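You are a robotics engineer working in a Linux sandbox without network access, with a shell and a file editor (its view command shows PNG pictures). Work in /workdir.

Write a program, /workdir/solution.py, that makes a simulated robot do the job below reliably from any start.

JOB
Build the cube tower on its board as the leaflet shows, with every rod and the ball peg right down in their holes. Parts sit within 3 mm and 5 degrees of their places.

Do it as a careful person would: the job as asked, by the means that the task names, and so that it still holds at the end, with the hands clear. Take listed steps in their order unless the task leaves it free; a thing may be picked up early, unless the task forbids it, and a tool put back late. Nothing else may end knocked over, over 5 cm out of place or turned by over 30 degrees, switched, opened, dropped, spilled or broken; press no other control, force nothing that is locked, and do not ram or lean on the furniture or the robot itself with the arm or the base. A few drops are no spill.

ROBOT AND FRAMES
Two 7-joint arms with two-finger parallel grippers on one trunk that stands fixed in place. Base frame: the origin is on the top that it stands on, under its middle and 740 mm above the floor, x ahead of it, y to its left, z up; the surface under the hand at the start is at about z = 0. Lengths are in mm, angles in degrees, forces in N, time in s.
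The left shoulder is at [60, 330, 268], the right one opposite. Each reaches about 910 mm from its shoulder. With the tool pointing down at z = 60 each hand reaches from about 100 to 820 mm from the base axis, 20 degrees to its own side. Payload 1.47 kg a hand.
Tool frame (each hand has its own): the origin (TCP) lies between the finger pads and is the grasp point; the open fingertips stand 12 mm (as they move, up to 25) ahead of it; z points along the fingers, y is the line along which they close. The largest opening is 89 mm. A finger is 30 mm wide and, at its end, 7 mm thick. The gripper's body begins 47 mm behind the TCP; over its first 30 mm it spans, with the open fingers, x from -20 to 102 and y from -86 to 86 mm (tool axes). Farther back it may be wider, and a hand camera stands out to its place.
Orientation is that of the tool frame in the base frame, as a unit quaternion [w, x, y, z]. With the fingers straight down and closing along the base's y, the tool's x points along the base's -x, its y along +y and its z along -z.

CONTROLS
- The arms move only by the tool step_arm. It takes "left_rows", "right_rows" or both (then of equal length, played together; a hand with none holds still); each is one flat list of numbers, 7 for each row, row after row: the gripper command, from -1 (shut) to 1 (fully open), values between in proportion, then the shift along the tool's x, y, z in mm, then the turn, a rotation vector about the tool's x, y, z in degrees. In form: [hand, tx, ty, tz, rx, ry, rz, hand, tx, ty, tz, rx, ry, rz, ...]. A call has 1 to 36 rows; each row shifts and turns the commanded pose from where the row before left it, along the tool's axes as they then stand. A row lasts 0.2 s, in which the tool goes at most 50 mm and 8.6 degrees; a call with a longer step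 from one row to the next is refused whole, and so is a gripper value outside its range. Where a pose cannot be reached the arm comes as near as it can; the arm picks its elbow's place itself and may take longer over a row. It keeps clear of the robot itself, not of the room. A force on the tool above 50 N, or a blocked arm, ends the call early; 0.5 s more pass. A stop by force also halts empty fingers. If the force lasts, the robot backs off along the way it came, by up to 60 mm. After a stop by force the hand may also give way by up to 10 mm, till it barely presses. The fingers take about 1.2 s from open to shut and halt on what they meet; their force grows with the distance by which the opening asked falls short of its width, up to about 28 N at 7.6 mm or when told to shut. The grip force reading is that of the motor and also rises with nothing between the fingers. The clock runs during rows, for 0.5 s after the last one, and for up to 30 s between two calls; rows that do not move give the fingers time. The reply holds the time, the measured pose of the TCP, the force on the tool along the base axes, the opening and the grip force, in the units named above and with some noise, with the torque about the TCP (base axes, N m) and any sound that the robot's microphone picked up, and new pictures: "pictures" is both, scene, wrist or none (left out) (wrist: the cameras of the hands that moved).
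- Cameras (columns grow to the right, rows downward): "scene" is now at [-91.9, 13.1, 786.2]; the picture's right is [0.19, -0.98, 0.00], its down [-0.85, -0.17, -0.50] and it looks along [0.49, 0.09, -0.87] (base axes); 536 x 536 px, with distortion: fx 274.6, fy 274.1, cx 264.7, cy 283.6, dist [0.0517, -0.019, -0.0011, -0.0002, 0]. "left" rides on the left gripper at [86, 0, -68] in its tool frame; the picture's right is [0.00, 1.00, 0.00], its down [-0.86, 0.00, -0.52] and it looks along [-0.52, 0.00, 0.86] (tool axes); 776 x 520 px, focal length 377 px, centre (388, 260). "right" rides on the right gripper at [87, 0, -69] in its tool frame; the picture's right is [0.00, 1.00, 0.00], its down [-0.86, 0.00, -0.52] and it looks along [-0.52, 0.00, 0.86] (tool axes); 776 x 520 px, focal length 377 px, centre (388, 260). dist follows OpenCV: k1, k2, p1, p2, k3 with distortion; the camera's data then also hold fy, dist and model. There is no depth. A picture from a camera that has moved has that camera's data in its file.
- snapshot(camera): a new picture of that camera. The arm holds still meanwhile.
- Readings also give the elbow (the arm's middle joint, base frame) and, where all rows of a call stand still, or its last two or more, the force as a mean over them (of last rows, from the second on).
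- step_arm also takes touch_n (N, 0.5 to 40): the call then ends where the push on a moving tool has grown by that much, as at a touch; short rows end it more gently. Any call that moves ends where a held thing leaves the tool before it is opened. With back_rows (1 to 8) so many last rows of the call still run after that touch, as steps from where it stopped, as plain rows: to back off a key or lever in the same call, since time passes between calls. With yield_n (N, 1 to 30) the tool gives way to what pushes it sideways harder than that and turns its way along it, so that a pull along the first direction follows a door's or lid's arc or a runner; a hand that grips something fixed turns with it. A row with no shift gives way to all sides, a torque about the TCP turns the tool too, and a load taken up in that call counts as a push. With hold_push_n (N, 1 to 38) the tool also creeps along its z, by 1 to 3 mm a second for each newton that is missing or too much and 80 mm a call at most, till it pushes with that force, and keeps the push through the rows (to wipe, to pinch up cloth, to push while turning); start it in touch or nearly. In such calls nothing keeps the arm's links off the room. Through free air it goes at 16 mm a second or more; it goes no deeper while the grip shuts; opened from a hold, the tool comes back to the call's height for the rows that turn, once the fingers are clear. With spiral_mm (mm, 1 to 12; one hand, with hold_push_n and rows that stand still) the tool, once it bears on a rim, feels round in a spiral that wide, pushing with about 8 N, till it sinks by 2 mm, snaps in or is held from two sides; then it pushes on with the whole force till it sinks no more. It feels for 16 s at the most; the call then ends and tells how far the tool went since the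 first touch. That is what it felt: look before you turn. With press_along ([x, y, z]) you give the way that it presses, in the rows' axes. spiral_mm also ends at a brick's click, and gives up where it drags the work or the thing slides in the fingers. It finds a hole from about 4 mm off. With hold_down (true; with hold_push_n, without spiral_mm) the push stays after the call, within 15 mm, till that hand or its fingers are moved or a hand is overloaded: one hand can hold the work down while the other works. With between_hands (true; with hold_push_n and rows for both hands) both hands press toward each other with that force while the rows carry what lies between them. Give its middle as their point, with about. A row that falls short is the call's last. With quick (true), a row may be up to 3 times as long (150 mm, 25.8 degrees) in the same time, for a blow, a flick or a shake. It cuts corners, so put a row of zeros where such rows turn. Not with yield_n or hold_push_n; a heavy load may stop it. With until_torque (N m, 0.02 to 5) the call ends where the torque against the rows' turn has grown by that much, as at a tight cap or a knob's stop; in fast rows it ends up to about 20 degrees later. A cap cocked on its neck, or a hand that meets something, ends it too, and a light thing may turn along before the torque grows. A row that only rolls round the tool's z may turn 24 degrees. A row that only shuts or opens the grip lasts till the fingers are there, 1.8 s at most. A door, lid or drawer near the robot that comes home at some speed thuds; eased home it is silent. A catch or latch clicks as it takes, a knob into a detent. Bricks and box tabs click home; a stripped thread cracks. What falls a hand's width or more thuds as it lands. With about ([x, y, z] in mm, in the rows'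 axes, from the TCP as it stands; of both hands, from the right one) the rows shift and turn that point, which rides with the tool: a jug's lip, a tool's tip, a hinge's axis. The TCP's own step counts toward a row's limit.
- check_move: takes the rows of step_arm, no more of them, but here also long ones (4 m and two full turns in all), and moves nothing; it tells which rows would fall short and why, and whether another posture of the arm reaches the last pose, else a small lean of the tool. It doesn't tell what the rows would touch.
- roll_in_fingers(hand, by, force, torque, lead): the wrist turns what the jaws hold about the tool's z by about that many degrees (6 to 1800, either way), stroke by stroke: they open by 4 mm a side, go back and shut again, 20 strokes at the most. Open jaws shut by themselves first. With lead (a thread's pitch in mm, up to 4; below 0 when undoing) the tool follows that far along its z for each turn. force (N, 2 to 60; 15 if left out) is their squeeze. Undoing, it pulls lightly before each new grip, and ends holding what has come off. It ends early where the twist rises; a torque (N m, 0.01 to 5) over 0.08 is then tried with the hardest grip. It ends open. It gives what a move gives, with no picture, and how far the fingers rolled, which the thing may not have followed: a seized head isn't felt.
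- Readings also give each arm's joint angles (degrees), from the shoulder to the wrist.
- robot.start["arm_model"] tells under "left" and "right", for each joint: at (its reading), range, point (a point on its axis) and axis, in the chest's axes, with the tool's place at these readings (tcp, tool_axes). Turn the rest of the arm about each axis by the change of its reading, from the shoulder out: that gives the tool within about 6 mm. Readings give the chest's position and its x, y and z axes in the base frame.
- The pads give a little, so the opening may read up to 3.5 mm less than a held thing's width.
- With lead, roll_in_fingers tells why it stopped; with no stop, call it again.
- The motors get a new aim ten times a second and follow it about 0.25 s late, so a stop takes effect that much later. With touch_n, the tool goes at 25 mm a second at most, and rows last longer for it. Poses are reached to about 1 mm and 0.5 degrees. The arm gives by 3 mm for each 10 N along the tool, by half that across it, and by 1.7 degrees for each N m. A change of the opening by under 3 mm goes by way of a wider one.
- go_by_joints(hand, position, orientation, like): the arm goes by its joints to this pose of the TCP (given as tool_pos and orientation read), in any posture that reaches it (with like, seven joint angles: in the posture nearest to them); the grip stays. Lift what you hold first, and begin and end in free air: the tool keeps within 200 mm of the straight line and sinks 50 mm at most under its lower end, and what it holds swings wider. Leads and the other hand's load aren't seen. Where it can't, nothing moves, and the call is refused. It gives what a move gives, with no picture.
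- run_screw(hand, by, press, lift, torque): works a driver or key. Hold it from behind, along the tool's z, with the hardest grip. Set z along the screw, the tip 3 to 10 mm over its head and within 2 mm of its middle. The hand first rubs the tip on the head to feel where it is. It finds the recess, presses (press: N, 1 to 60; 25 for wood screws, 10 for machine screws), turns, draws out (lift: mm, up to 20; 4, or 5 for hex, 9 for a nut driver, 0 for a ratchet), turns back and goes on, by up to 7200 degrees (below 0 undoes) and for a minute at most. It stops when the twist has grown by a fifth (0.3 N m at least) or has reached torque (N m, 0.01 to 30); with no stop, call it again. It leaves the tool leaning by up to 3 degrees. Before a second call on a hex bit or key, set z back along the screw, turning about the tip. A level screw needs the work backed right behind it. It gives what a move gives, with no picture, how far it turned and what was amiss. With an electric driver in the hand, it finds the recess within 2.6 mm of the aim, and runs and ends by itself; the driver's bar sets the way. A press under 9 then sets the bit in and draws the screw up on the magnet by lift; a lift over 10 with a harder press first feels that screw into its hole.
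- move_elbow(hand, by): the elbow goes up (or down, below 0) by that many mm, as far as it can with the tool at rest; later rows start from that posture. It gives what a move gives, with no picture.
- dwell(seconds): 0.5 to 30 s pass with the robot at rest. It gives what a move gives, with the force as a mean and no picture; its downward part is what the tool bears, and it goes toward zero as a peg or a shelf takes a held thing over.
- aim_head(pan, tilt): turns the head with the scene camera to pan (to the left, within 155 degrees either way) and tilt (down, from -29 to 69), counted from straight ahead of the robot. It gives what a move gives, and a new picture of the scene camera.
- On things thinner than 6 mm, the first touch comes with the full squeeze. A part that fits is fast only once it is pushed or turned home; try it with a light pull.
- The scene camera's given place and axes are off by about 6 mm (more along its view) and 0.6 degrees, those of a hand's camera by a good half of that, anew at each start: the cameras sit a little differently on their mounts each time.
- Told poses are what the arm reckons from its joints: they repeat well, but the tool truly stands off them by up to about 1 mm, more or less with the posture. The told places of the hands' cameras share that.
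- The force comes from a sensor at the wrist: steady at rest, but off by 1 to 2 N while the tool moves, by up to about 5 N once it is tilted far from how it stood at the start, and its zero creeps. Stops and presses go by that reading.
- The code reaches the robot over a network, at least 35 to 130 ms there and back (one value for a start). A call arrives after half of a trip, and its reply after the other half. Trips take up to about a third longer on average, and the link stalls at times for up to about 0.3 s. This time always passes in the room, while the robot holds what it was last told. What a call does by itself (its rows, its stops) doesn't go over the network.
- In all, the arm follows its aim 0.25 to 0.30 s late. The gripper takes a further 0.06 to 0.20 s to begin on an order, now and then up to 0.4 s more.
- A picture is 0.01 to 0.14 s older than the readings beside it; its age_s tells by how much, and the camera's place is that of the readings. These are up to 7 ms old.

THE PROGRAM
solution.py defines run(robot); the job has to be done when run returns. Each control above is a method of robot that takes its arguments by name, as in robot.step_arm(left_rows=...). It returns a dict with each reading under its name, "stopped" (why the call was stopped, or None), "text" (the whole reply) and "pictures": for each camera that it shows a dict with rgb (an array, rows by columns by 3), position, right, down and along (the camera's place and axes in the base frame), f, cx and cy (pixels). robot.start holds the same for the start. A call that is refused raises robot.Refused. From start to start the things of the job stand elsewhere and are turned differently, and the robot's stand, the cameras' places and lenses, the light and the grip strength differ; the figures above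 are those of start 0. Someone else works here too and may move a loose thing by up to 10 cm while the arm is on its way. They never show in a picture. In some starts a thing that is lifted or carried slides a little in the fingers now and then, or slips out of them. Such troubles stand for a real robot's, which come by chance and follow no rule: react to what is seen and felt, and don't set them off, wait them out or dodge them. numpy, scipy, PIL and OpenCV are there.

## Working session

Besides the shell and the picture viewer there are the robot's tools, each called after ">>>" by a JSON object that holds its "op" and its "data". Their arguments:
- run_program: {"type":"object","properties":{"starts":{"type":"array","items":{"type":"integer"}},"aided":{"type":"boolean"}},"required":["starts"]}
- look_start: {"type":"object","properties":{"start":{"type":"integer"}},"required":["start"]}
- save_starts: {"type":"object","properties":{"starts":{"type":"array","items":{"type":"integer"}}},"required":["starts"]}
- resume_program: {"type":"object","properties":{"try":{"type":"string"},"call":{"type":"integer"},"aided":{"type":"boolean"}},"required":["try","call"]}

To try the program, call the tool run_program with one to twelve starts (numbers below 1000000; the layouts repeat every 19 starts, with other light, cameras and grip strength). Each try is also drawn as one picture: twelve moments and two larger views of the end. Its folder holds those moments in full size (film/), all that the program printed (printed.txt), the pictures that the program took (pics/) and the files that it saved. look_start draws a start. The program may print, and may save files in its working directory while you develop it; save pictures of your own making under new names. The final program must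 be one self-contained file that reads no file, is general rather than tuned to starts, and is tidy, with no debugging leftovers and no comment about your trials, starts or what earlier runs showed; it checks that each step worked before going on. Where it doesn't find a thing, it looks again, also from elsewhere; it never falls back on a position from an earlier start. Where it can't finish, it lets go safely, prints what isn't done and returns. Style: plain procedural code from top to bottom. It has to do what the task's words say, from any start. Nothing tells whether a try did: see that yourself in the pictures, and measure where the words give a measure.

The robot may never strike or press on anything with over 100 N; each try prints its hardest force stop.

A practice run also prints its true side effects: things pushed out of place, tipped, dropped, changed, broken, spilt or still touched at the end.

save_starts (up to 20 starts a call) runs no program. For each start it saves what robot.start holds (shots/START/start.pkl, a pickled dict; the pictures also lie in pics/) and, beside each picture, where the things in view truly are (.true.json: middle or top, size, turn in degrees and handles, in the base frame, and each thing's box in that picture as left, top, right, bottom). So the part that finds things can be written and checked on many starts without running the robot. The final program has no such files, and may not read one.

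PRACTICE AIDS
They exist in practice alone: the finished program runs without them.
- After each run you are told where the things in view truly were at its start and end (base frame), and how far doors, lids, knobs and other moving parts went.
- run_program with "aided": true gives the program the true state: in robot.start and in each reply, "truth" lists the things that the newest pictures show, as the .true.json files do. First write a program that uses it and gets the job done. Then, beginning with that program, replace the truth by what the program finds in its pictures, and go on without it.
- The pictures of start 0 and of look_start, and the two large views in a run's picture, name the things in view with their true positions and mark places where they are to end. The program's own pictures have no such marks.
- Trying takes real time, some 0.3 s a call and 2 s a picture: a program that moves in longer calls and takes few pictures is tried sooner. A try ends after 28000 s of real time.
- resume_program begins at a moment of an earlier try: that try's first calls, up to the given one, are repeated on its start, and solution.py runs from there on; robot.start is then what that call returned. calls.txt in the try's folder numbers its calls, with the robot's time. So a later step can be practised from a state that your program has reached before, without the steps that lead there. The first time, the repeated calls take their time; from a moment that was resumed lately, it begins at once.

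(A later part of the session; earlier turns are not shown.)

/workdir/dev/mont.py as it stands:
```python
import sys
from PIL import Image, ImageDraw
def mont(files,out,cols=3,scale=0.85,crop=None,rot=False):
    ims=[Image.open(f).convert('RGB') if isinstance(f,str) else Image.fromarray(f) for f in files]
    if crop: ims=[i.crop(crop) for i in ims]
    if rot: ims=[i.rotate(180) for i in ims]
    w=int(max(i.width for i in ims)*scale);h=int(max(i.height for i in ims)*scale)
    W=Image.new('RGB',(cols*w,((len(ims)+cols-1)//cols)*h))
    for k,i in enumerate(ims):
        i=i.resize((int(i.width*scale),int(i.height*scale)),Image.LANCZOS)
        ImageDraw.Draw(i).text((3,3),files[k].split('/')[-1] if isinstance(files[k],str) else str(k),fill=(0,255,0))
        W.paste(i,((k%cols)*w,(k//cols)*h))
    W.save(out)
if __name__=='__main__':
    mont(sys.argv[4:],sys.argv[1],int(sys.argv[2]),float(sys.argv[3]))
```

View /workdir/v/a.png

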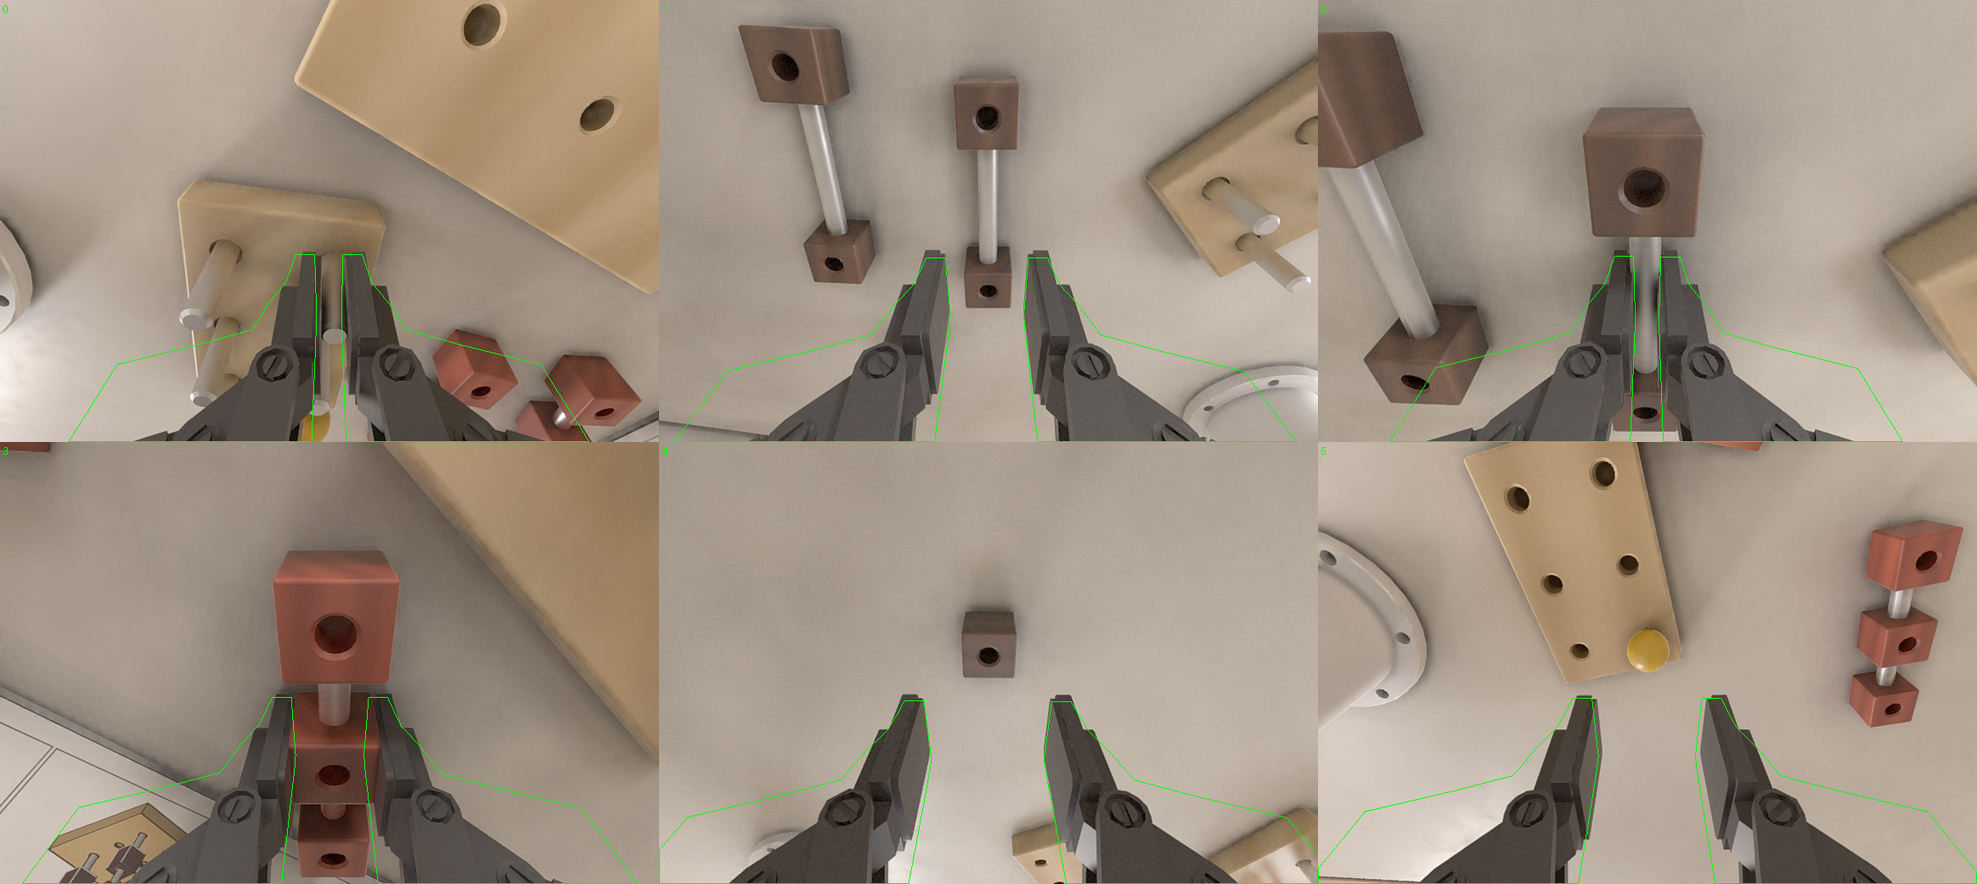

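```bash
cd /workdir; ls; ls src dev runs; wc -l src/*.py; cat src/10_base.py src/20_room.py
```

```text
dev
pics
runs
shots
solution.py
src
start0
v
dev:
exp1.py
exp2.py
kin0.py
lib.py
mont.py
ortho0.py
t1.py
t_wall.py

runs:
002_start14
003_start2
004_start2

src:
10_base.py
20_room.py
30_arm.py
40_move.py
50_view.py
  108 src/10_base.py
  110 src/20_room.py
  180 src/30_arm.py
  126 src/40_move.py
  107 src/50_view.py
  631 total
"""Builds the cube tower of the leaflet on its board, with two arms and their hand cameras.

Lengths are in mm, angles in degrees, forces in N. A pose is a 4 x 4 matrix in the base frame.
"""
from itertools import product
from types import SimpleNamespace

import cv2
import numpy as np
from scipy.optimize import least_squares
from scipy.spatial.transform import Rotation

# ---------------------------------------------------------------- the kit and the leaflet

HANDS = ("left", "right")
SIDE = {"left": 1, "right": -1}
UP = np.array([0.0, 0.0, 1.0])

BOARD_HALF = np.array([90.0, 90.0, 10.0])
BOARD_HOLES = np.array([(x, y, 10.0) for x in (-50, 0, 50) for y in (-50, 0, 50)])
RACK_HALF = np.array([66.0, 40.0, 10.0])
RACK_HOLES = np.array([(x, y, 10.0) for x in (-44, 0, 44) for y in (-22, 22)])
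CUBES = {"cube": [0.0], "brown": [-50.0, 50.0], "red": [-50.0, 0.0, 50.0]}  # along a part's x
CUBE_HALF, ROD_HALF, ROD_RADIUS, BALL_RADIUS, PEG_REACH = 14.0, 24.0, 5.0, 12.0, 30.0
HOLE_DEPTH, RACK_DEPTH, HOLE_RADIUS, CHAMFER = 11.0, 12.0, 5.2, 1.2
LEAFLET_WIDTH, LEAFLET_HEIGHT, LEAFLET_SLOPE = 420.0, 320.0, 55.0

# The leaflet's steps: the part, its places (x, y) on the board, the height of its middle (of
# the peg: its ball's) above the table, and the direction of a link.
STEPS = [
    ("rod", [(50, 50), (50, -50), (-50, 50), (-50, -50)], 33.0, 0),
    ("brown", [(50, 0), (-50, 0)], 60.0, 90),
    ("rod", [(50, 50), (50, -50), (-50, 50), (-50, -50)], 87.0, 0),
    ("red", [(0, 50), (0, -50)], 114.0, 0),
    ("rod", [(0, 50), (0, -50)], 141.0, 0),
    ("red", [(0, 0)], 168.0, 90),
    ("rod", [(0, 0)], 195.0, 0),
    ("cube", [(0, 0)], 222.0, 0),
    ("peg", [(0, 0)], 255.0, 0),
]
NAMES = {"rod": "rod", "brown": "brown link", "red": "red link", "cube": "cube", "peg": "ball peg"}


class Trouble(Exception):
    """A step that did not work and may be tried again."""


# ---------------------------------------------------------------- geometry

def pose(position=(0, 0, 0), turn=(0, 0, 0)):
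    """The pose at this position, turned by this rotation vector."""
    T = np.eye(4)
    T[:3, :3] = Rotation.from_rotvec(np.array(turn, float), degrees=True).as_matrix()
    T[:3, 3] = position
    return T


def inverse(T):
    return np.linalg.inv(T)


def apply(T, points):
    return np.asarray(points, float) @ T[:3, :3].T + T[:3, 3]


def shifted(T, by):
    return pose(by) @ T


def turn_between(A, B):
    """The rotation vector, in the base axes, that turns pose A to pose B."""
    turn = B[..., :3, :3] @ np.swapaxes(A[..., :3, :3], -1, -2)
    return Rotation.from_matrix(turn).as_rotvec(degrees=True)


def between(A, B, share):
    """The pose this share of the straight way from A to B."""
    T = pose(turn=turn_between(A, B) * share) @ A
    T[:3, 3] = A[:3, 3] + (B[:3, 3] - A[:3, 3]) * share
    return T


def distance(A, B):
    return np.linalg.norm(A[:3, 3] - B[:3, 3])


def heading(vector):
    return np.degrees(np.arctan2(vector[1], vector[0]))


def unit(vectors):
    return vectors / np.maximum(np.linalg.norm(vectors, axis=-1, keepdims=True), 1e-9)


def angle_between(a, b):
    return np.degrees(np.arccos(np.clip(unit(a) @ unit(b), -1, 1)))


def pointing_down(position, yaw, lean=0.0):
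    """A tool pose with the camera's side toward yaw; a lean above 0 lowers the camera."""
    return pose(position, (0, 0, yaw)) @ pose(turn=(180, 0, 0)) @ pose(turn=(0, -lean, 0))


def ring(count):
    angles = np.linspace(0, 2 * np.pi, count, endpoint=False)
    return np.stack([np.cos(angles), np.sin(angles), 0 * angles], 1)


# ---------------------------------------------------------------- shapes, for keeping clear

def thing(kind, T, **more):
    return SimpleNamespace(kind=kind, T=T, **more)


def block(T, half, rounding=0.0, margin=2.0):
    """An obstacle: a box grown by rounding, which the robot stays off by margin."""
    return T, np.array(half, float), rounding, margin


def blocks_of(item):
    kind, T = item.kind, item.T
    if kind in CUBES:
        bar = block(T, (CUBES[kind][-1], 0, 0), ROD_RADIUS)
        return [block(T @ pose((x, 0, 0)), [CUBE_HALF] * 3) for x in CUBES[kind]] + [bar]
    if kind == "rod":
        return [block(T, (1.5, 1.5, ROD_HALF - 3.5), 3.5)]
    if kind == "peg":
        return [block(T, (0, 0, 0), BALL_RADIUS), block(T @ pose((0, 0, -15)), (0, 0, 10), 5)]
    if kind == "leaflet":
        middle = T @ pose((0, LEAFLET_HEIGHT / 2, -10))
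        stand = pose(apply(T, (0, LEAFLET_HEIGHT, 0)) * (1, 1, 0), (0, 0, heading(T[:3, 0])))
        return [block(middle, (LEAFLET_WIDTH / 2, LEAFLET_HEIGHT / 2, 10), margin=6),
                block(stand @ pose((0, -45, 0)), (LEAFLET_WIDTH / 2, 50, 140), margin=6),
                block(stand @ pose((0, -90, 0)), (LEAFLET_WIDTH / 2, 60, 40), margin=6),
                block(stand @ pose((0, 520, 0)), (2000, 500, 2000), margin=0)]
    return [block(T, BOARD_HALF if kind == "board" else RACK_HALF, margin=0.5)]


def balls_of(kind):
    """Spheres (x, y, z, radius) that hold a part, in its own frame."""
    if kind in CUBES:
        corners = [(x + a, b, c, 10) for x in CUBES[kind] for a, b, c in product((-7, 7), repeat=3)]
        bar = [(x, 0, 0, 7) for x in np.arange(CUBES[kind][0], CUBES[kind][-1], 12.5)]
        return np.array(corners + bar, float)
    if kind == "rod":
        return np.array([(0, 0, z, 6) for z in np.linspace(-20, 20, 6)], float)
    return np.array([(0, 0, 0, 12), (0, 0, -17, 6), (0, 0, -26, 6)], float)


def fingertip(opening):
    """How far the fingertips stand ahead of the TCP."""
    return np.sqrt(55.0 ** 2 - (opening / 2 - 8.0) ** 2) - 30.0


def finger_balls(opening):
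    """Spheres that hold the two fingers, in the tool frame."""
    tip, balls = fingertip(opening), []
    for back, out, radius, xs in ((3.5, 3.7, 3.5, (-11.5, -4, 4, 11.5)), (11, 4, 4, (-11, 0, 11)),
                                  (20, 4.5, 4.5, (-11, 0, 11)), (31, 6.5, 6.5, (-9, 0, 9)),
                                  (43, 8, 8, (-8, 8)), (55, 14, 13, (-6, 6)),
                                  (65, 27, 16, (-5, 5))):
        balls += [(x, s * (opening / 2 + out), tip - back, radius) for x in xs for s in (1, -1)]
    return np.array(balls)


def hand_balls(opening, load=None):
    """Spheres that hold the gripper, its camera and what it carries, in the tool frame."""
    body = [(0, y, -72, 27) for y in (-35, 0, 35)] + [(0, y, -108, 38) for y in (-18, 18)]
    camera = [(x, y, z, 17) for x, z in ((88, -62), (70, -68), (80, -90)) for y in (-11, 11)]
    balls = [finger_balls(opening), body, camera, [(52, 0, -112, 22), (0, 0, -150, 46)]]
    if load is not None:
        own = balls_of(load.kind)
        balls.append(np.c_[apply(load.T, own[:, :3]), own[:, 3]])
    return np.vstack(balls)


# Spheres that hold an arm at zero angles: link, x, y (outward) and z from the shoulder, radius.
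ARM_BALLS = np.array([
    (1, 0, 0, -210, 52), (1, 0, 0, -140, 50), (1, 0, 0, -70, 50), (1, 0, 0, 0, 54),
    (2, 0, -70, 0, 50), (2, 0, -72, 65, 48), (2, 0, -70, 125, 48), (2, 0, 0, 170, 52),
    (3, 15, 0, 230, 50), (3, 52, 0, 293, 54),
    (4, 52, 72, 293, 50), (4, 10, 72, 335, 50), (4, -25, 65, 380, 48), (4, -25, 0, 410, 52),
    (5, -25, 0, 480, 48), (5, -25, 40, 560, 42), (5, -25, 60, 635, 42),
    (6, -25, 0, 635, 45), (6, -101, 0, 635, 50), (6, -101, 0, 690, 47)], float)


def gaps(centres, radii, blocks):
    """For each set of spheres (N, K, 3), the least gap beyond the margin to each block."""
    least = np.empty((len(centres), len(blocks)))
    for k, (T, half, rounding, margin) in enumerate(blocks):
        out = np.abs((centres - T[:3, 3]) @ T[:3, :3]) - half
        apart = np.linalg.norm(np.maximum(out, 0), axis=-1) + np.minimum(out.max(-1), 0)
        least[:, k] = (apart - radii).min(1) - rounding - margin
    return least


def obstacles(job, hand, without=None):
    """The table, the wall, the robot's mast and other arm, and all known things."""
    blocks = [block(pose((0, 0, -500)), (3000, 3000, 500), margin=0.3),
              block(pose((0, job.wall + 500, 0)), (3000, 500, 3000), margin=10),
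              block(pose(), (0, 0, 60), 58, margin=6), block(pose(), (0, 0, 900), 40, margin=6),
              block(pose((35, 0, 230)), (35, 25, 30), margin=6)]
    other = HANDS[1 - HANDS.index(hand)]
    centres, radii, _ = robot_balls(job.arm[other], joints(job, other)[None], 89.0)
    blocks += [block(pose(c), (0, 0, 0), r, margin=20) for c, r in zip(centres[0], radii) if r > 15]
    for item in job.things + job.built:
        if item is not without:
            blocks += blocks_of(item)
    return blocks + job.unseen


def hand_gaps(poses, opening, blocks, load=None):
    """For each tool pose, the least gap between the hand and each block."""
    balls = hand_balls(opening, load)
    centres = balls[:, :3] @ np.swapaxes(poses[:, :3, :3], 1, 2) + poses[:, None, :3, 3]
    return gaps(centres, balls[:, 3], blocks)
```

```bash
cd /workdir; cat src/30_arm.py src/40_move.py
```

```text
# ---------------------------------------------------------------- the arm's joints

def new_arm(start, hand):
    """An arm's joint axes, tool pose and spheres at zero angles, and its running state."""
    model = start["arm_model"][hand]
    chest = np.array(start["chest position"], float)
    tool = pose(chest + model["tcp"])
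    tool[:3, :3] = Rotation.from_matrix(np.transpose(model["tool_axes"])).as_matrix()
    arm = SimpleNamespace(axes=unit(np.array(model["axis"], float)), tool=tool,
                          points=chest + model["point"], limits=np.array(model["range"], float))
    links = link_poses(arm, -np.array([model["at"]], float))[0]
    arm.axes = np.array([links[k, :3, :3] @ arm.axes[k] for k in range(7)])
    arm.points = np.array([apply(links[k], arm.points[k]) for k in range(7)])
    arm.tool = links[7] @ tool
    arm.shoulder = arm.points[0]
    arm.balls = arm.shoulder + ARM_BALLS[:, 1:4] * (1, SIDE[hand], 1)
    arm.aim = read_pose(start, hand)
    arm.opening, arm.load = 89.0, None
    arm.mount = inverse(arm.aim) @ told_camera(start["pictures"][hand])
    arm.camera_fix = np.eye(4)
    return arm


def link_poses(arm, q):
    """How each of the eight links is displaced at these joint angles (N, 7)."""
    links = np.tile(np.eye(4), (len(q), 8, 1, 1))
    for k in range(7):
        step = np.tile(np.eye(4), (len(q), 1, 1))
        step[:, :3, :3] = Rotation.from_rotvec(q[:, k, None] * arm.axes[k], degrees=True).as_matrix()
        step[:, :3, 3] = arm.points[k] - step[:, :3, :3] @ arm.points[k]
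        links[:, k + 1] = links[:, k] @ step
    return links


def forward(arm, q):
    """Tool poses and Jacobians (per radian; a radian of turn counts as 150 mm)."""
    links = link_poses(arm, q)
    tools = links[:, 7] @ arm.tool
    axes = np.einsum("nkij,kj->nki", links[:, :7, :3, :3], arm.axes)
    points = np.einsum("nkij,kj->nki", links[:, :7, :3, :3], arm.points) + links[:, :7, :3, 3]
    sweep = np.cross(axes, tools[:, None, :3, 3] - points)
    return tools, np.swapaxes(np.concatenate([sweep, 150 * axes], 2), 1, 2)


def follow(arm, q, goal, free=1.0):
    """Where the joints go, by least motion, as the tool moves to goal; and whether it arrives."""
    q = np.array(q, float)
    for _ in range(60):
        tools, J = forward(arm, q)
        miss = np.c_[goal[:3, 3] - tools[:, :3, 3], 150 * np.radians(turn_between(tools, goal))]
        arrived = np.linalg.norm(miss, axis=1) < 0.1
        if arrived.all():
            break
        J = J * free
        Jt = np.swapaxes(J, 1, 2)
        step = np.degrees(Jt @ np.linalg.solve(J @ Jt + 4 * np.eye(6), miss[..., None]))[..., 0]
        q += step * np.minimum(1, 10 / (np.abs(step).max(1, keepdims=True) + 1e-9))
    return q, arrived


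def postures(arm, goal):
    """Joint angles that reach goal: elbow up, and swung by steps to either side."""
    wrist = apply(goal, (0, 0, -245))
    bearing = heading(wrist - arm.shoulder)
    q = np.array([[bearing * arm.axes[0, 2], -10, 0, 130, 0, 60, 0]])
    upright = forward(arm, q)[0][0]
    q[0, 6] = turn_between(upright, pointing_down((0, 0, 0), heading(np.cross(goal[:3, 1], -UP))))[2]
    q[0, 6] *= -arm.axes[6, 2]
    q, arrived = follow(arm, q, goal, free=np.array([1, 1, 0.05, 1, 1, 1, 1]))
    if not arrived[0]:
        return np.empty((0, 7))
    found = [q]
    q = np.repeat(q, 2, 0)
    way = np.linalg.svd(forward(arm, q)[1])[2][0, -1] * np.array([[1], [-1]])
    for _ in range(6):
        q, arrived = follow(arm, q + 24 * way, goal)
        found.append(q[arrived])
        slack = np.linalg.svd(forward(arm, q)[1])[2][:, -1]
        way = slack * np.sign((slack * way).sum(1, keepdims=True))
    found = np.vstack(found)
    found[:, ::2] = (found[:, ::2] + 180) % 360 - 180
    return found


def robot_balls(arm, q, opening, load=None):
    """Centres (N, K, 3), radii and link numbers of the spheres of an arm and its hand."""
    hand = hand_balls(opening, load)
    points = np.vstack([arm.balls, apply(arm.tool, hand[:, :3])])
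    number = np.r_[ARM_BALLS[:, 0], np.full(len(hand), 7)].astype(int)
    links = link_poses(arm, q)[:, number]
    centres = np.einsum("nkij,kj->nki", links[..., :3, :3], points) + links[..., :3, 3]
    return centres, np.r_[ARM_BALLS[:, 4], hand[:, 3]], number


def arm_gaps(arm, q, opening, blocks):
    """For each posture, the least gap of the arm's links to the room, and of the hand to them."""
    centres, radii, number = robot_balls(arm, q, opening)
    moving, inner, outer = (number > 1) & (number < 7), number < 3, number > 4
    room = gaps(centres[:, moving], radii[moving], blocks).min(1)
    apart = np.linalg.norm(centres[:, inner, None] - centres[:, None, outer], axis=-1)
    return np.minimum(room, (apart - radii[inner, None] - radii[outer]).min((1, 2)) - 8)


def joint_room(arm, q):
    """How far each posture is from a joint's end, or from a straight wrist or elbow."""
    ends = np.minimum(q - arm.limits[:, 0], arm.limits[:, 1] - q).min(1)
    return np.minimum.reduce([ends - 2, np.abs(q[:, 5]) - 8, q[:, 3] - 35])


def line(start, goal, spacing=20.0):
    """Poses along the straight way from start to goal, both included."""
    length = max(distance(start, goal), 3 * np.linalg.norm(turn_between(start, goal)))
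    return [between(start, goal, s) for s in np.linspace(0, 1, int(length / spacing) + 2)]


def trace(arm, q, poses, opening, blocks):
    """Postures q carried along poses: where they end, and how much room they had on the way."""
    steps, arrived = [], np.ones(len(q), bool)
    for T in poses:
        q, there = follow(arm, q, T)
        steps.append(q)
        arrived &= there
    steps = np.vstack(steps)
    room = np.minimum(arm_gaps(arm, steps, opening, blocks), 2 * joint_room(arm, steps))
    return q, np.where(arrived, room.reshape(len(poses), -1).min(0), -1e3)


def best_posture(job, hand, poses, opening, blocks):
    """The roomiest joint angles at the first pose from which the arm can follow the others."""
    arm = job.arm[hand]
    q = postures(arm, poses[0])
    q = q[joint_room(arm, q) > 0]
    if not len(q):
        return None, np.inf
    room = trace(arm, q, poses, opening, blocks)[1]
    cost = np.maximum(0, 30 - room) + 0.05 * (np.abs(q[:, 2]) + np.abs(q[:, 4]))
    cost[room <= 0] = np.inf
    k = cost.argmin()
    return (q[k], cost[k]) if np.isfinite(cost[k]) else (None, np.inf)


def swing_room(arm, start, end, blocks):
    """The least gap on the way by the joints between two postures."""
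    share = np.linspace(0, 1, int(np.abs(end - start).max() / 2.5) + 3)[:, None]
    q = start + (end - start) * share
    tools = forward(arm, q)[0]
    places = tools[:, :3, 3]
    bulge = np.linalg.norm(places - places[0] - share * (places[-1] - places[0]), axis=1).max()
    sag = min(places[0, 2], places[-1, 2]) - places[:, 2].min()
    hand = hand_gaps(tools, arm.opening, blocks, arm.load).min(1)
    ends = min(hand[0], hand[-1], 12) - 12
    hand = hand[1:-1] - 12 - ends
    return min(hand.min() + 0.5, arm_gaps(arm, q, arm.opening, blocks).min(), 170 - bulge, 40 - sag)


def plan_way(job, hand, goal, posture, floor):
    """A way to goal: up, across by the joints with the TCP above floor, and down; or None."""
    arm, blocks = job.arm[hand], obstacles(job, hand)
    now, random = joints(job, hand), np.random.default_rng(0)
    ends = []
    for height in floor + np.array([0, 30, 60, 100, 150, 210, 280]):
        raised = [shifted(T, UP * max(0, height - T[2, 3])) for T in (arm.aim, goal)]
        first, room_up = trace(arm, now[None], line(arm.aim, raised[0]), arm.opening, blocks)
        last, room_down = trace(arm, posture[None], line(goal, raised[1]), arm.opening, blocks)
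        room_now = trace(arm, now[None], [arm.aim], arm.opening, blocks)[1][0]
        descent = hand_gaps(np.array(line(raised[1], goal)), arm.opening, blocks, arm.load).min()
        tops = hand_gaps(np.array(raised), arm.opening, blocks, arm.load).min()
        if room_up[0] < min(0, room_now - 2) or min(room_down[0], descent) < 0 or tops < 8:
            continue
        if swing_room(arm, first[0], last[0], blocks) >= min(0, room_now - 2):
            return raised[0], [last[0]]
        ends.append((raised[0], first[0], last[0]))
    for spread, (top, first, last), _ in product((8, 16, 30), ends[::-1][:3], range(25)):
        via = (first + last) / 2 + random.normal(0, spread, 7)
        if joint_room(arm, via[None])[0] > 0 and swing_room(arm, first, via, blocks) >= 0 \
                and swing_room(arm, via, last, blocks) >= 0:
            return top, [via, last]
    return None


# ---------------------------------------------------------------- moving

def read_pose(reading, hand):
    w, x, y, z = reading[hand + "_orientation"]
    return pose(reading[hand + "_tool_pos"], Rotation.from_quat([x, y, z, w]).as_rotvec(degrees=True))


def tool_pose(job, hand):
    return read_pose(job.reading, hand)


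def joints(job, hand):
    return np.array(job.reading[hand + "_joint angles"], float)


def opening_now(job, hand):
    return job.reading[hand + "_opening"]


def after_move(job, hand, start, goal):
    """Keeps track of the commanded pose. True if a touch ended the move; other stops raise."""
    arm, reached = job.arm[hand], tool_pose(job, hand)
    stop = job.reading["stopped"] or ""
    if "as much as was asked" in stop:
        way = goal[:3, 3] - start[:3, 3]
        arm.aim = between(start, goal, (reached[:3, 3] - start[:3, 3]) @ way / (way @ way))
        return True
    if stop or any("out of reach" in key for key in job.reading):
        arm.aim = reached
        raise Trouble(stop or "the %s arm fell short" % hand)
    arm.aim = goal
    return False


def glide(job, hand, goal, pace=25.0, **options):
    """Moves straight to goal, by pace mm a row. True if a touch ended the move early."""
    arm = job.arm[hand]
    start, grip = arm.aim, arm.opening / 44.5 - 1
    count = int(np.ceil(max(distance(start, goal) / pace,
                            np.linalg.norm(turn_between(start, goal)) / 7, 1)))
    poses = [between(start, goal, k / count) for k in range(count + 1)] + [goal]
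    for first in range(0, count + 1, 36):
        piece = poses[first:first + 37]
        rows = []
        for here, there in zip(piece, piece[1:]):
            step = inverse(here) @ there
            rows += [grip, *step[:3, 3], *turn_between(np.eye(4), step)]
        job.reading = job.robot.step_arm(**{hand + "_rows": [float(v) for v in rows]}, **options)
        if after_move(job, hand, piece[0], piece[-1]):
            return True
    return False


def set_grip(job, hand, opening):
    arm = job.arm[hand]
    if opening != arm.opening:
        arm.opening = opening
        glide(job, hand, arm.aim)


def swing(job, hand, posture):
    """Goes by the joints to this posture."""
    arm = job.arm[hand]
    goal = forward(arm, posture[None])[0][0]
    x, y, z, w = Rotation.from_matrix(goal[:3, :3]).as_quat()
    try:
        job.reading = job.robot.go_by_joints(
            hand=hand, position=goal[:3, 3].tolist(), like=posture.tolist(),
            orientation=[float(v) for v in (w, x, y, z)])
    except job.robot.Refused as refusal:
        raise Trouble(str(refusal))
    after_move(job, hand, arm.aim, goal)


def travel(job, hand, goal, posture, floor=0.0, **options):
    """Takes the hand round all obstacles to goal, where it stands in this posture."""
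    arm = job.arm[hand]
    way = plan_way(job, hand, goal, posture, floor)
    if way is None:
        raise Trouble("no free way for the %s hand" % hand)
    top, stops = way
    if distance(arm.aim, top) > 1:
        glide(job, hand, top)
    for stop in stops:
        swing(job, hand, stop)
    if options or distance(arm.aim, goal) > 0.5:
        glide(job, hand, goal, **options)


def go_to_any(job, hand, goals, **options):
    """Takes the hand to the first of these poses that it can reach with room to spare."""
    arm, blocks = job.arm[hand], obstacles(job, hand)
    choices = []
    for rank, goal in enumerate(goals):
        if hand_gaps(goal[None], arm.opening, blocks, arm.load).min() < 10:
            continue
        posture, cost = best_posture(job, hand, [goal], arm.opening, blocks)
        if posture is not None:
            choices.append((cost + 3 * rank, rank, posture))
            if cost < 8:
                break
    for _, rank, posture in sorted(choices, key=lambda choice: choice[:2]):
        if plan_way(job, hand, goals[rank], posture, 100) is not None:
            travel(job, hand, goals[rank], posture, 100, **options)
            return True
    return False


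def park(job, hand):
    """Puts a hand high on its own side, out of the other's way."""
    side = SIDE[hand]
    y = side * 290 if job.board is None else min(job.board.T[1, 3] + side * 430, job.wall - 170)
    goals = [pointing_down((x, y - side * inward, 340), yaw)
             for inward in (0, 50) for x in (350, 420) for yaw in (0, -side * 60)]
    if min(distance(job.arm[hand].aim, goal) for goal in goals) > 5:
        if not go_to_any(job, hand, goals):
            raise Trouble("the %s hand cannot get out of the way" % hand)


def take_turn(job, hand):
    """Clears the table for this hand."""
    if job.busy != hand:
        park(job, HANDS[1 - HANDS.index(hand)])
        job.busy = hand
```

```bash
cd /workdir; cat src/50_view.py dev/lib.py dev/t_wall.py; cat dev/exp2.py
```

```text
# ---------------------------------------------------------------- pictures

def told_camera(picture):
    T = pose(picture["position"])
    axes = np.transpose([picture["right"], picture["down"], picture["along"]])
    T[:3, :3] = Rotation.from_matrix(axes).as_matrix()
    return T


def table_colour(rgb):
    """The colour of the table, as the common tone of the light, nearly grey pixels."""
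    logs = np.log(rgb[::4, ::4].reshape(-1, 3) + 6.0)
    grey = logs[(np.abs(logs[:, 0] - logs[:, 1]) < 0.25) & (logs[:, 1] - logs[:, 2] < 0.3)]
    grey = grey if len(grey) > 100 else logs
    return np.exp(np.median(grey[grey[:, 1] >= np.percentile(grey[:, 1], 40)], 0))


def new_view(picture, fix=np.eye(4), tool=None, opening=None):
    """A picture with its camera, its colours relative to the table's, and the fingers' cover."""
    rgb = cv2.GaussianBlur(picture["rgb"].astype(np.float32), (0, 0), 0.6)
    view = SimpleNamespace(
        told=told_camera(picture), tool=tool, rgb=((rgb + 6) / table_colour(rgb)).astype(np.float32),
        focal=np.array([picture["f"], picture.get("fy", picture["f"])]),
        centre=np.array([picture["cx"], picture["cy"]]) - 0.5, lens=picture.get("dist"))
    view.T = view.told @ fix
    view.clear = np.ones(rgb.shape[:2], np.float32)
    if tool is not None:
        for fingers in finger_balls(opening).reshape(-1, 2, 4).transpose(1, 0, 2):
            levels = np.unique(fingers[:, 2])
            for low, high in zip(levels, levels[1:]):
                balls = fingers[(fingers[:, 2] >= low) & (fingers[:, 2] <= high)]
                corners = balls[:, None, :3] + balls[:, None, 3:] * list(product((-1, 1), repeat=3))
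                cover(view.clear, project(view, apply(tool, corners.reshape(-1, 3))), 0)
    return view


def cover(mask, pixels, value):
    """Paints the convex hull of these pixels."""
    hull = cv2.convexHull(np.clip(pixels, -4000, 4000).astype(np.float32))
    cv2.fillConvexPoly(mask, np.int32(hull * 8), value, shift=3)


def project(view, points):
    local = (np.asarray(points, float) - view.T[:3, 3]) @ view.T[:3, :3]
    flat = local[..., :2] / np.maximum(local[..., 2:], 1.0)
    if view.lens is not None:
        k1, k2, p1, p2, k3 = view.lens
        x, y = flat[..., 0], flat[..., 1]
        r = np.minimum(x * x + y * y, 2.5)
        gain = 1 + r * (k1 + r * (k2 + r * k3))
        flat = np.stack([x * gain + 2 * p1 * x * y + p2 * (r + 2 * x * x),
                         y * gain + 2 * p2 * x * y + p1 * (r + 2 * y * y)], -1)
    return flat * view.focal + view.centre


def on_plane(view, pixels, height):
    """Where the rays through these pixels of a hand camera meet the plane at this height."""
    flat = (np.asarray(pixels, float) - view.centre) / view.focal
    rays = np.concatenate([flat, np.ones_like(flat[..., :1])], -1) @ view.T[:3, :3].T
    return view.T[:3, 3] + rays * (height - view.T[2, 3]) / np.minimum(rays[..., 2:], -0.05)


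def sample(image, pixels, outside=0.0):
    """The image's values at these pixels (any shape by 2)."""
    flat = np.asarray(pixels, np.float32).reshape(-1, 2)
    padded = np.resize(flat, (len(flat) // 1024 + 1, 1024, 2)) if len(flat) else np.zeros((1, 1, 2), "f")
    values = cv2.remap(image, padded, None, cv2.INTER_LINEAR, borderValue=[outside] * 3)
    return values.reshape(-1, *image.shape[2:])[:len(flat)].reshape(pixels.shape[:-1] + image.shape[2:])


def plane_grid(xs, ys, height):
    return np.stack(np.meshgrid(xs, ys, [height], indexing="ij"), -1)[:, :, 0]


def material(view, name):
    """How much each pixel looks like wood, red, brown or yellow: from 0 to 1."""
    if not hasattr(view, "materials"):
        logs = np.log(cv2.GaussianBlur(view.rgb, (0, 0), 0.7))
        warm, golden, light = logs[..., 0] - logs[..., 1], logs[..., 1] - logs[..., 2], logs[..., 1]

        def above(values, level, width):
            return np.clip((values - level) / width + 0.5, 0, 1)

        red = above(warm - 0.5 * golden, 0.33, 0.1) * above(warm, 1.3 * golden, 0.1)
        view.materials = {
            "wood": above(golden, 0.14, 0.08) * above(golden, warm, 0.1) * above(-golden, -0.75, 0.1),
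            "yellow": above(golden, 0.75, 0.15) * above(light, -1.3, 0.2),
            "red": red,
            "brown": above(-light, 0.75, 0.2) * above(warm, 0.08, 0.06) * above(warm, golden - 0.05, 0.06)
            * (1 - red)}
    return view.materials["brown" if name == "cube" else name]


def hand_view(job, hand):
    """The newest picture of a hand's camera; takes one unless the last move brought it."""
    arm = job.arm[hand]
    reply = job.reading if hand in job.reading["pictures"] else job.robot.snapshot(camera=hand)
    return new_view(reply["pictures"][hand], arm.camera_fix, tool_pose(job, hand),
                    opening_now(job, hand))


def viewpoint(job, hand, point, reach, yaw, lean):
    """The tool pose that has point at this distance, in the free upper part of the picture."""
    T = pointing_down((0, 0, 0), yaw, lean)
    return shifted(T, np.asarray(point) - apply(T @ job.arm[hand].mount, (0, -0.2 * reach, reach)))


import glob,pickle,json,sys,numpy as np,cv2
sys.path.insert(0,'/workdir/dev')
from mont import mont
def source(upto=99):
    return ''.join(open(f).read() for f in sorted(glob.glob('/workdir/src/*.py')) if int(f.split('/')[-1][:2])<=upto)
def load(g,upto=99):
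    for f in sorted(glob.glob('/workdir/src/*.py')):
        if int(f.split('/')[-1][:2])<=upto: exec(compile(open(f).read(),f,'exec'),g)
def shot(i): return pickle.load(open(f'/workdir/shots/{i}/start.pkl','rb'))
def truth(i):
    return json.load(open(f'/workdir/shots/{i}/pics/000_scene.true.json'))['things']
from lib import *
load(globals(),10)
for i in range(19):
    c=shot(i)['pictures']['scene']
    xs=np.arange(-100,1000,3.);ys=np.arange(-850,850,3.)
    X,Y=np.meshgrid(xs,ys,indexing='ij')
    def ortho(z):
        P=np.stack([X,Y,0*X+z],-1)-c['position']
        R=np.array([c['right'],c['down'],c['along']]);Q=(P@R.T).reshape(-1,3)
        K=np.array([[c['f'],0,c['cx']],[0,c['fy'],c['cy']],[0,0,1]])
        uv,_=cv2.projectPoints(Q,np.zeros(3),np.zeros(3),K,c['dist']);uv=uv.reshape(*X.shape,2).astype(np.float32)
        return np.log(cv2.remap(c['rgb'],uv[...,0],uv[...,1],cv2.INTER_LINEAR,borderMode=cv2.BORDER_REPLICATE)+6.)
    o=ortho(20);mid=(X>100)&(X<550)&(abs(Y)<400);o=o-np.median(o[mid],0)
    b=o[...,1]-o[...,2];a=o[...,0]-o[...,1]
    wood=((b>0.14)&(b>a)&(b<0.7)).astype(np.float32)
    inn=cv2.blur(wood,(58,58));out=(cv2.blur(wood,(80,80))*6400-cv2.blur(wood,(62,62))*62*62)/(6400-62*62)
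    s=inn-out;k=np.unravel_index(s.argmax(),s.shape)
    l=ortho(0).mean(2)
    r=np.minimum(np.roll(l,8,1),np.roll(l,-8,1))-l
    py=np.median(r[(xs>200)&(xs<740)],0)
    r=np.minimum(np.roll(l,10,0),np.roll(l,-10,0))-l
    px=np.percentile(r[:,abs(ys-Y[k])<580],70,axis=1)
    m=(ys>400)&(ys<820);m2=(ys<-400)&(ys>-820);m3=(xs>650)&(xs<950)
    def best(p,m,v):
        j=np.argmax(p*m);q=p*m;q[max(0,j-8):j+9]=0
        return v[j],round(p[j],2),round(q.max(),2)
    print(i,X[k],Y[k],round(s.max(),2),*best(py,m,ys),'|',*best(py,m2,ys),'|',*best(px,m3,xs))
import numpy as np, pickle, time
from scipy.spatial.transform import Rotation as Rot
S={'cmd':{}}
LOG=[]
SH={'left':np.array([60,330.]),'right':np.array([60,-330.])}
def note(r,tag=''):
    S['r']=r
    LOG.append((tag,{k:v for k,v in r.items()}))
    return r
def pose(h):
    r=S['r'];q=r[h+'_orientation']
    return np.array(r[h+'_tool_pos'],float),Rot.from_quat([q[1],q[2],q[3],q[0]]).as_matrix()
def down(psi,tilt=0):
    a=np.radians(psi);x=np.array([np.cos(a),np.sin(a),0]);z=np.array([0,0,-1.])
    return np.c_[x,np.cross(z,x),z]@Rot.from_rotvec([0,np.radians(tilt),0]).as_matrix()
def gcmd(w): return w/88.8*2-1
def azim(h,p): return np.degrees(np.arctan2(p[1]-SH[h][1],p[0]-SH[h][0]))
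def pick_psi(h,p,opts):
    a=azim(h,p)
    c=[((o-a+180)%360-180) for o in opts]
    return a+min(c,key=abs)
def move(robot,h,p,psi,w,step=40,tag='',still=1,**kw):
    p0,R0,psi0=S['cmd'][h];p=np.array(p,float)
    n=int(max(1,np.ceil(np.linalg.norm(p-p0)/step),np.ceil(abs(psi-psi0)/8)))
    rows=[];Rk=R0
    for k in range(n):
        Rn=down(psi0+(psi-psi0)*(k+1)/n)
        rows.append([gcmd(w),*(Rk.T@(p-p0)/n),*np.degrees(Rot.from_matrix(Rk.T@Rn).as_rotvec())]);Rk=Rn
    rows+=[[gcmd(w),0,0,0,0,0,0]]*still
    t=time.time()
    while rows:
        k2=kw if len(rows)<=36 else {}
        r=note(robot.step_arm(**{h+'_rows':[float(x) for q in rows[:36] for x in q]},**k2),tag);rows=rows[36:]
    p1,R1=pose(h)
    S['cmd'][h]=(p,Rk,psi)
    if r['stopped']:
        if 'measured one' in r['stopped']: S['cmd'][h]=(p1,R1,psi)
        else:
            u=(p-p0)/np.linalg.norm(p-p0);S['cmd'][h]=(p0+u*((p1-p0)@u),Rk,psi)
    print(tag,h,'t',r['t'],'p',p1,'err',np.round(p1-p,2),np.round(np.degrees(Rot.from_matrix(R1@Rk.T).as_rotvec()),2),'F',r[h+'_force'],r.get(h+'_mean force'),r[h+'_torque'],'open',r[h+'_opening'],r[h+'_finger_force'],'J',np.round(r[h+'_joint angles']).astype(int),r['stopped'],r.get('sound'),round(time.time()-t,1))
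    return r
def park(robot,h):
    s=1 if h=='left' else -1
    p,R,psi=S['cmd'][h]
    move(robot,h,[p[0],p[1],320],psi,60,tag='up')
    move(robot,h,[340,s*330-40,320],-s*90,60,tag='park')
def truth(r,near):
    for t in r['truth']:
        if np.hypot(*(np.array(t['centre'][:2])-near[:2]))<20: print('   T',t['name'],t['centre'],t['yaw'],t['tilt'])
def run(robot):
    note(robot.start,'start')
    for h in SH:
        p,R=pose(h);S['cmd'][h]=(p,R,180. if h=='right' else -180.)
        park(robot,h)
    B=np.array([285.,-80])
    def rack(c,yaw,ij):
        a=np.radians(yaw);u=np.array([np.cos(a),np.sin(a)]);v=np.array([-u[1],u[0]])
        return [np.array(c)+44*i*u+22*j*v for i,j in ij]
    L=rack([209,117.],-122,[(1,1),(1,-1),(0,1),(0,-1),(-1,1),(-1,-1)])
    Rr=rack([237,-274.],-69,[(-1,1),(-1,-1),(0,1),(0,-1),(1,-1)])
    jobs=[]
    C=[(50,50),(-50,50),(50,-50),(-50,-50)]
    for k in range(4): jobs.append(('rod','right',Rr[k],0,C[k],0,0))
    jobs+= [('brown','left',(358,188),106,(50,0),90,44),('brown','left',(444,192),-77,(-50,0),90,44)]
    for k in range(4): jobs.append(('rod','left',L[k],0,C[k],0,52))
    jobs+= [('red','right',(448,-106),-138,(0,50),0,96),('red','right',(358,-304),-80,(0,-50),0,96)]
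    jobs+= [('rod','right',Rr[4],0,(0,-50),0,104),('rod','left',L[4],0,(0,50),0,104)]
    jobs+= [('red','right',(446,-281),-65,(0,0),90,148),('rod','left',L[5],0,(0,0),0,156),('cube','left',(376,318),121,(0,0),0,200),('peg','right',(273,-307),0,(0,0),0,208)]
    last=None;top=60
    for n,(kind,h,src,yaw,dst,dyaw,dz) in enumerate(jobs):
        print('=====',n,kind,h)
        if last and last!=h: park(robot,last)
        last=h
        src=np.array(src,float);dst=B+dst
        if kind in('rod','peg'):
            ps=pick_psi(h,src,[azim(h,src)+(90 if h=='right' else -90)]);pd=pick_psi(h,dst,[ps])
        elif kind=='cube':
            ps=pick_psi(h,src,[yaw+90*k for k in range(4)]);pd=pick_psi(h,dst,[90*k for k in range(4)])
        else:
            ps=pick_psi(h,src,[yaw,yaw+180]);pd=pick_psi(h,dst,[dyaw,dyaw+180])
        if n==10: ps=pick_psi(h,src,[yaw])
        gz={'rod':54,'peg':55,'cube':29,'red':29,'brown':28}[kind];w={'rod':26,'peg':40,'cube':46,'red':46,'brown':30}[kind]
        safe=top+70
        p,_,psi=S['cmd'][h]
        move(robot,h,[*src,max(safe,p[2])],ps,w,tag='goto')
        move(robot,h,[*src,gz+70],ps,w,tag=f'{n}over',pictures='wrist')
        move(robot,h,[*src,gz],ps,w,step=20,tag=f'{n}at',pictures='wrist')
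        move(robot,h,[*src,gz],ps,0,tag=f'{n}shut',pictures='wrist',still=0)
        move(robot,h,[*src,gz+16],ps,0,step=8,tag='lift')
        move(robot,h,[*src,safe],ps,0,tag='lift')
        move(robot,h,[*dst,safe],pd,0,tag='carry')
        z=gz+dz
        move(robot,h,[*dst,z+18],pd,0,tag=f'{n}low',pictures='wrist')
        r=move(robot,h,[*dst,z-4],pd,0,step=3,tag=f'{n}in',touch_n=4)
        print('   wanted z',z)
        for f in (8,16,25):
            p,_,_=S['cmd'][h]
            r=move(robot,h,p,pd,0,tag=f'push{f}',hold_push_n=f,still=6,**({'pictures':'wrist'} if f==25 else {}))
            S['cmd'][h]=(*pose(h),pd)
            if f==8: print(r['text'].split('head pan')[1])
        p,_,_=S['cmd'][h]
        move(robot,h,p,pd,w,tag='open',still=0)
        top=max(top,dz+56 if kind=='rod' else dz+28)
        r=move(robot,h,[*dst,top+70],pd,w,tag=f'{n}done',pictures='wrist')
        truth(r,dst)
    park(robot,last)
    note(robot.snapshot(camera='scene'),'end')
    pickle.dump(LOG,open('log.pkl','wb'))
```

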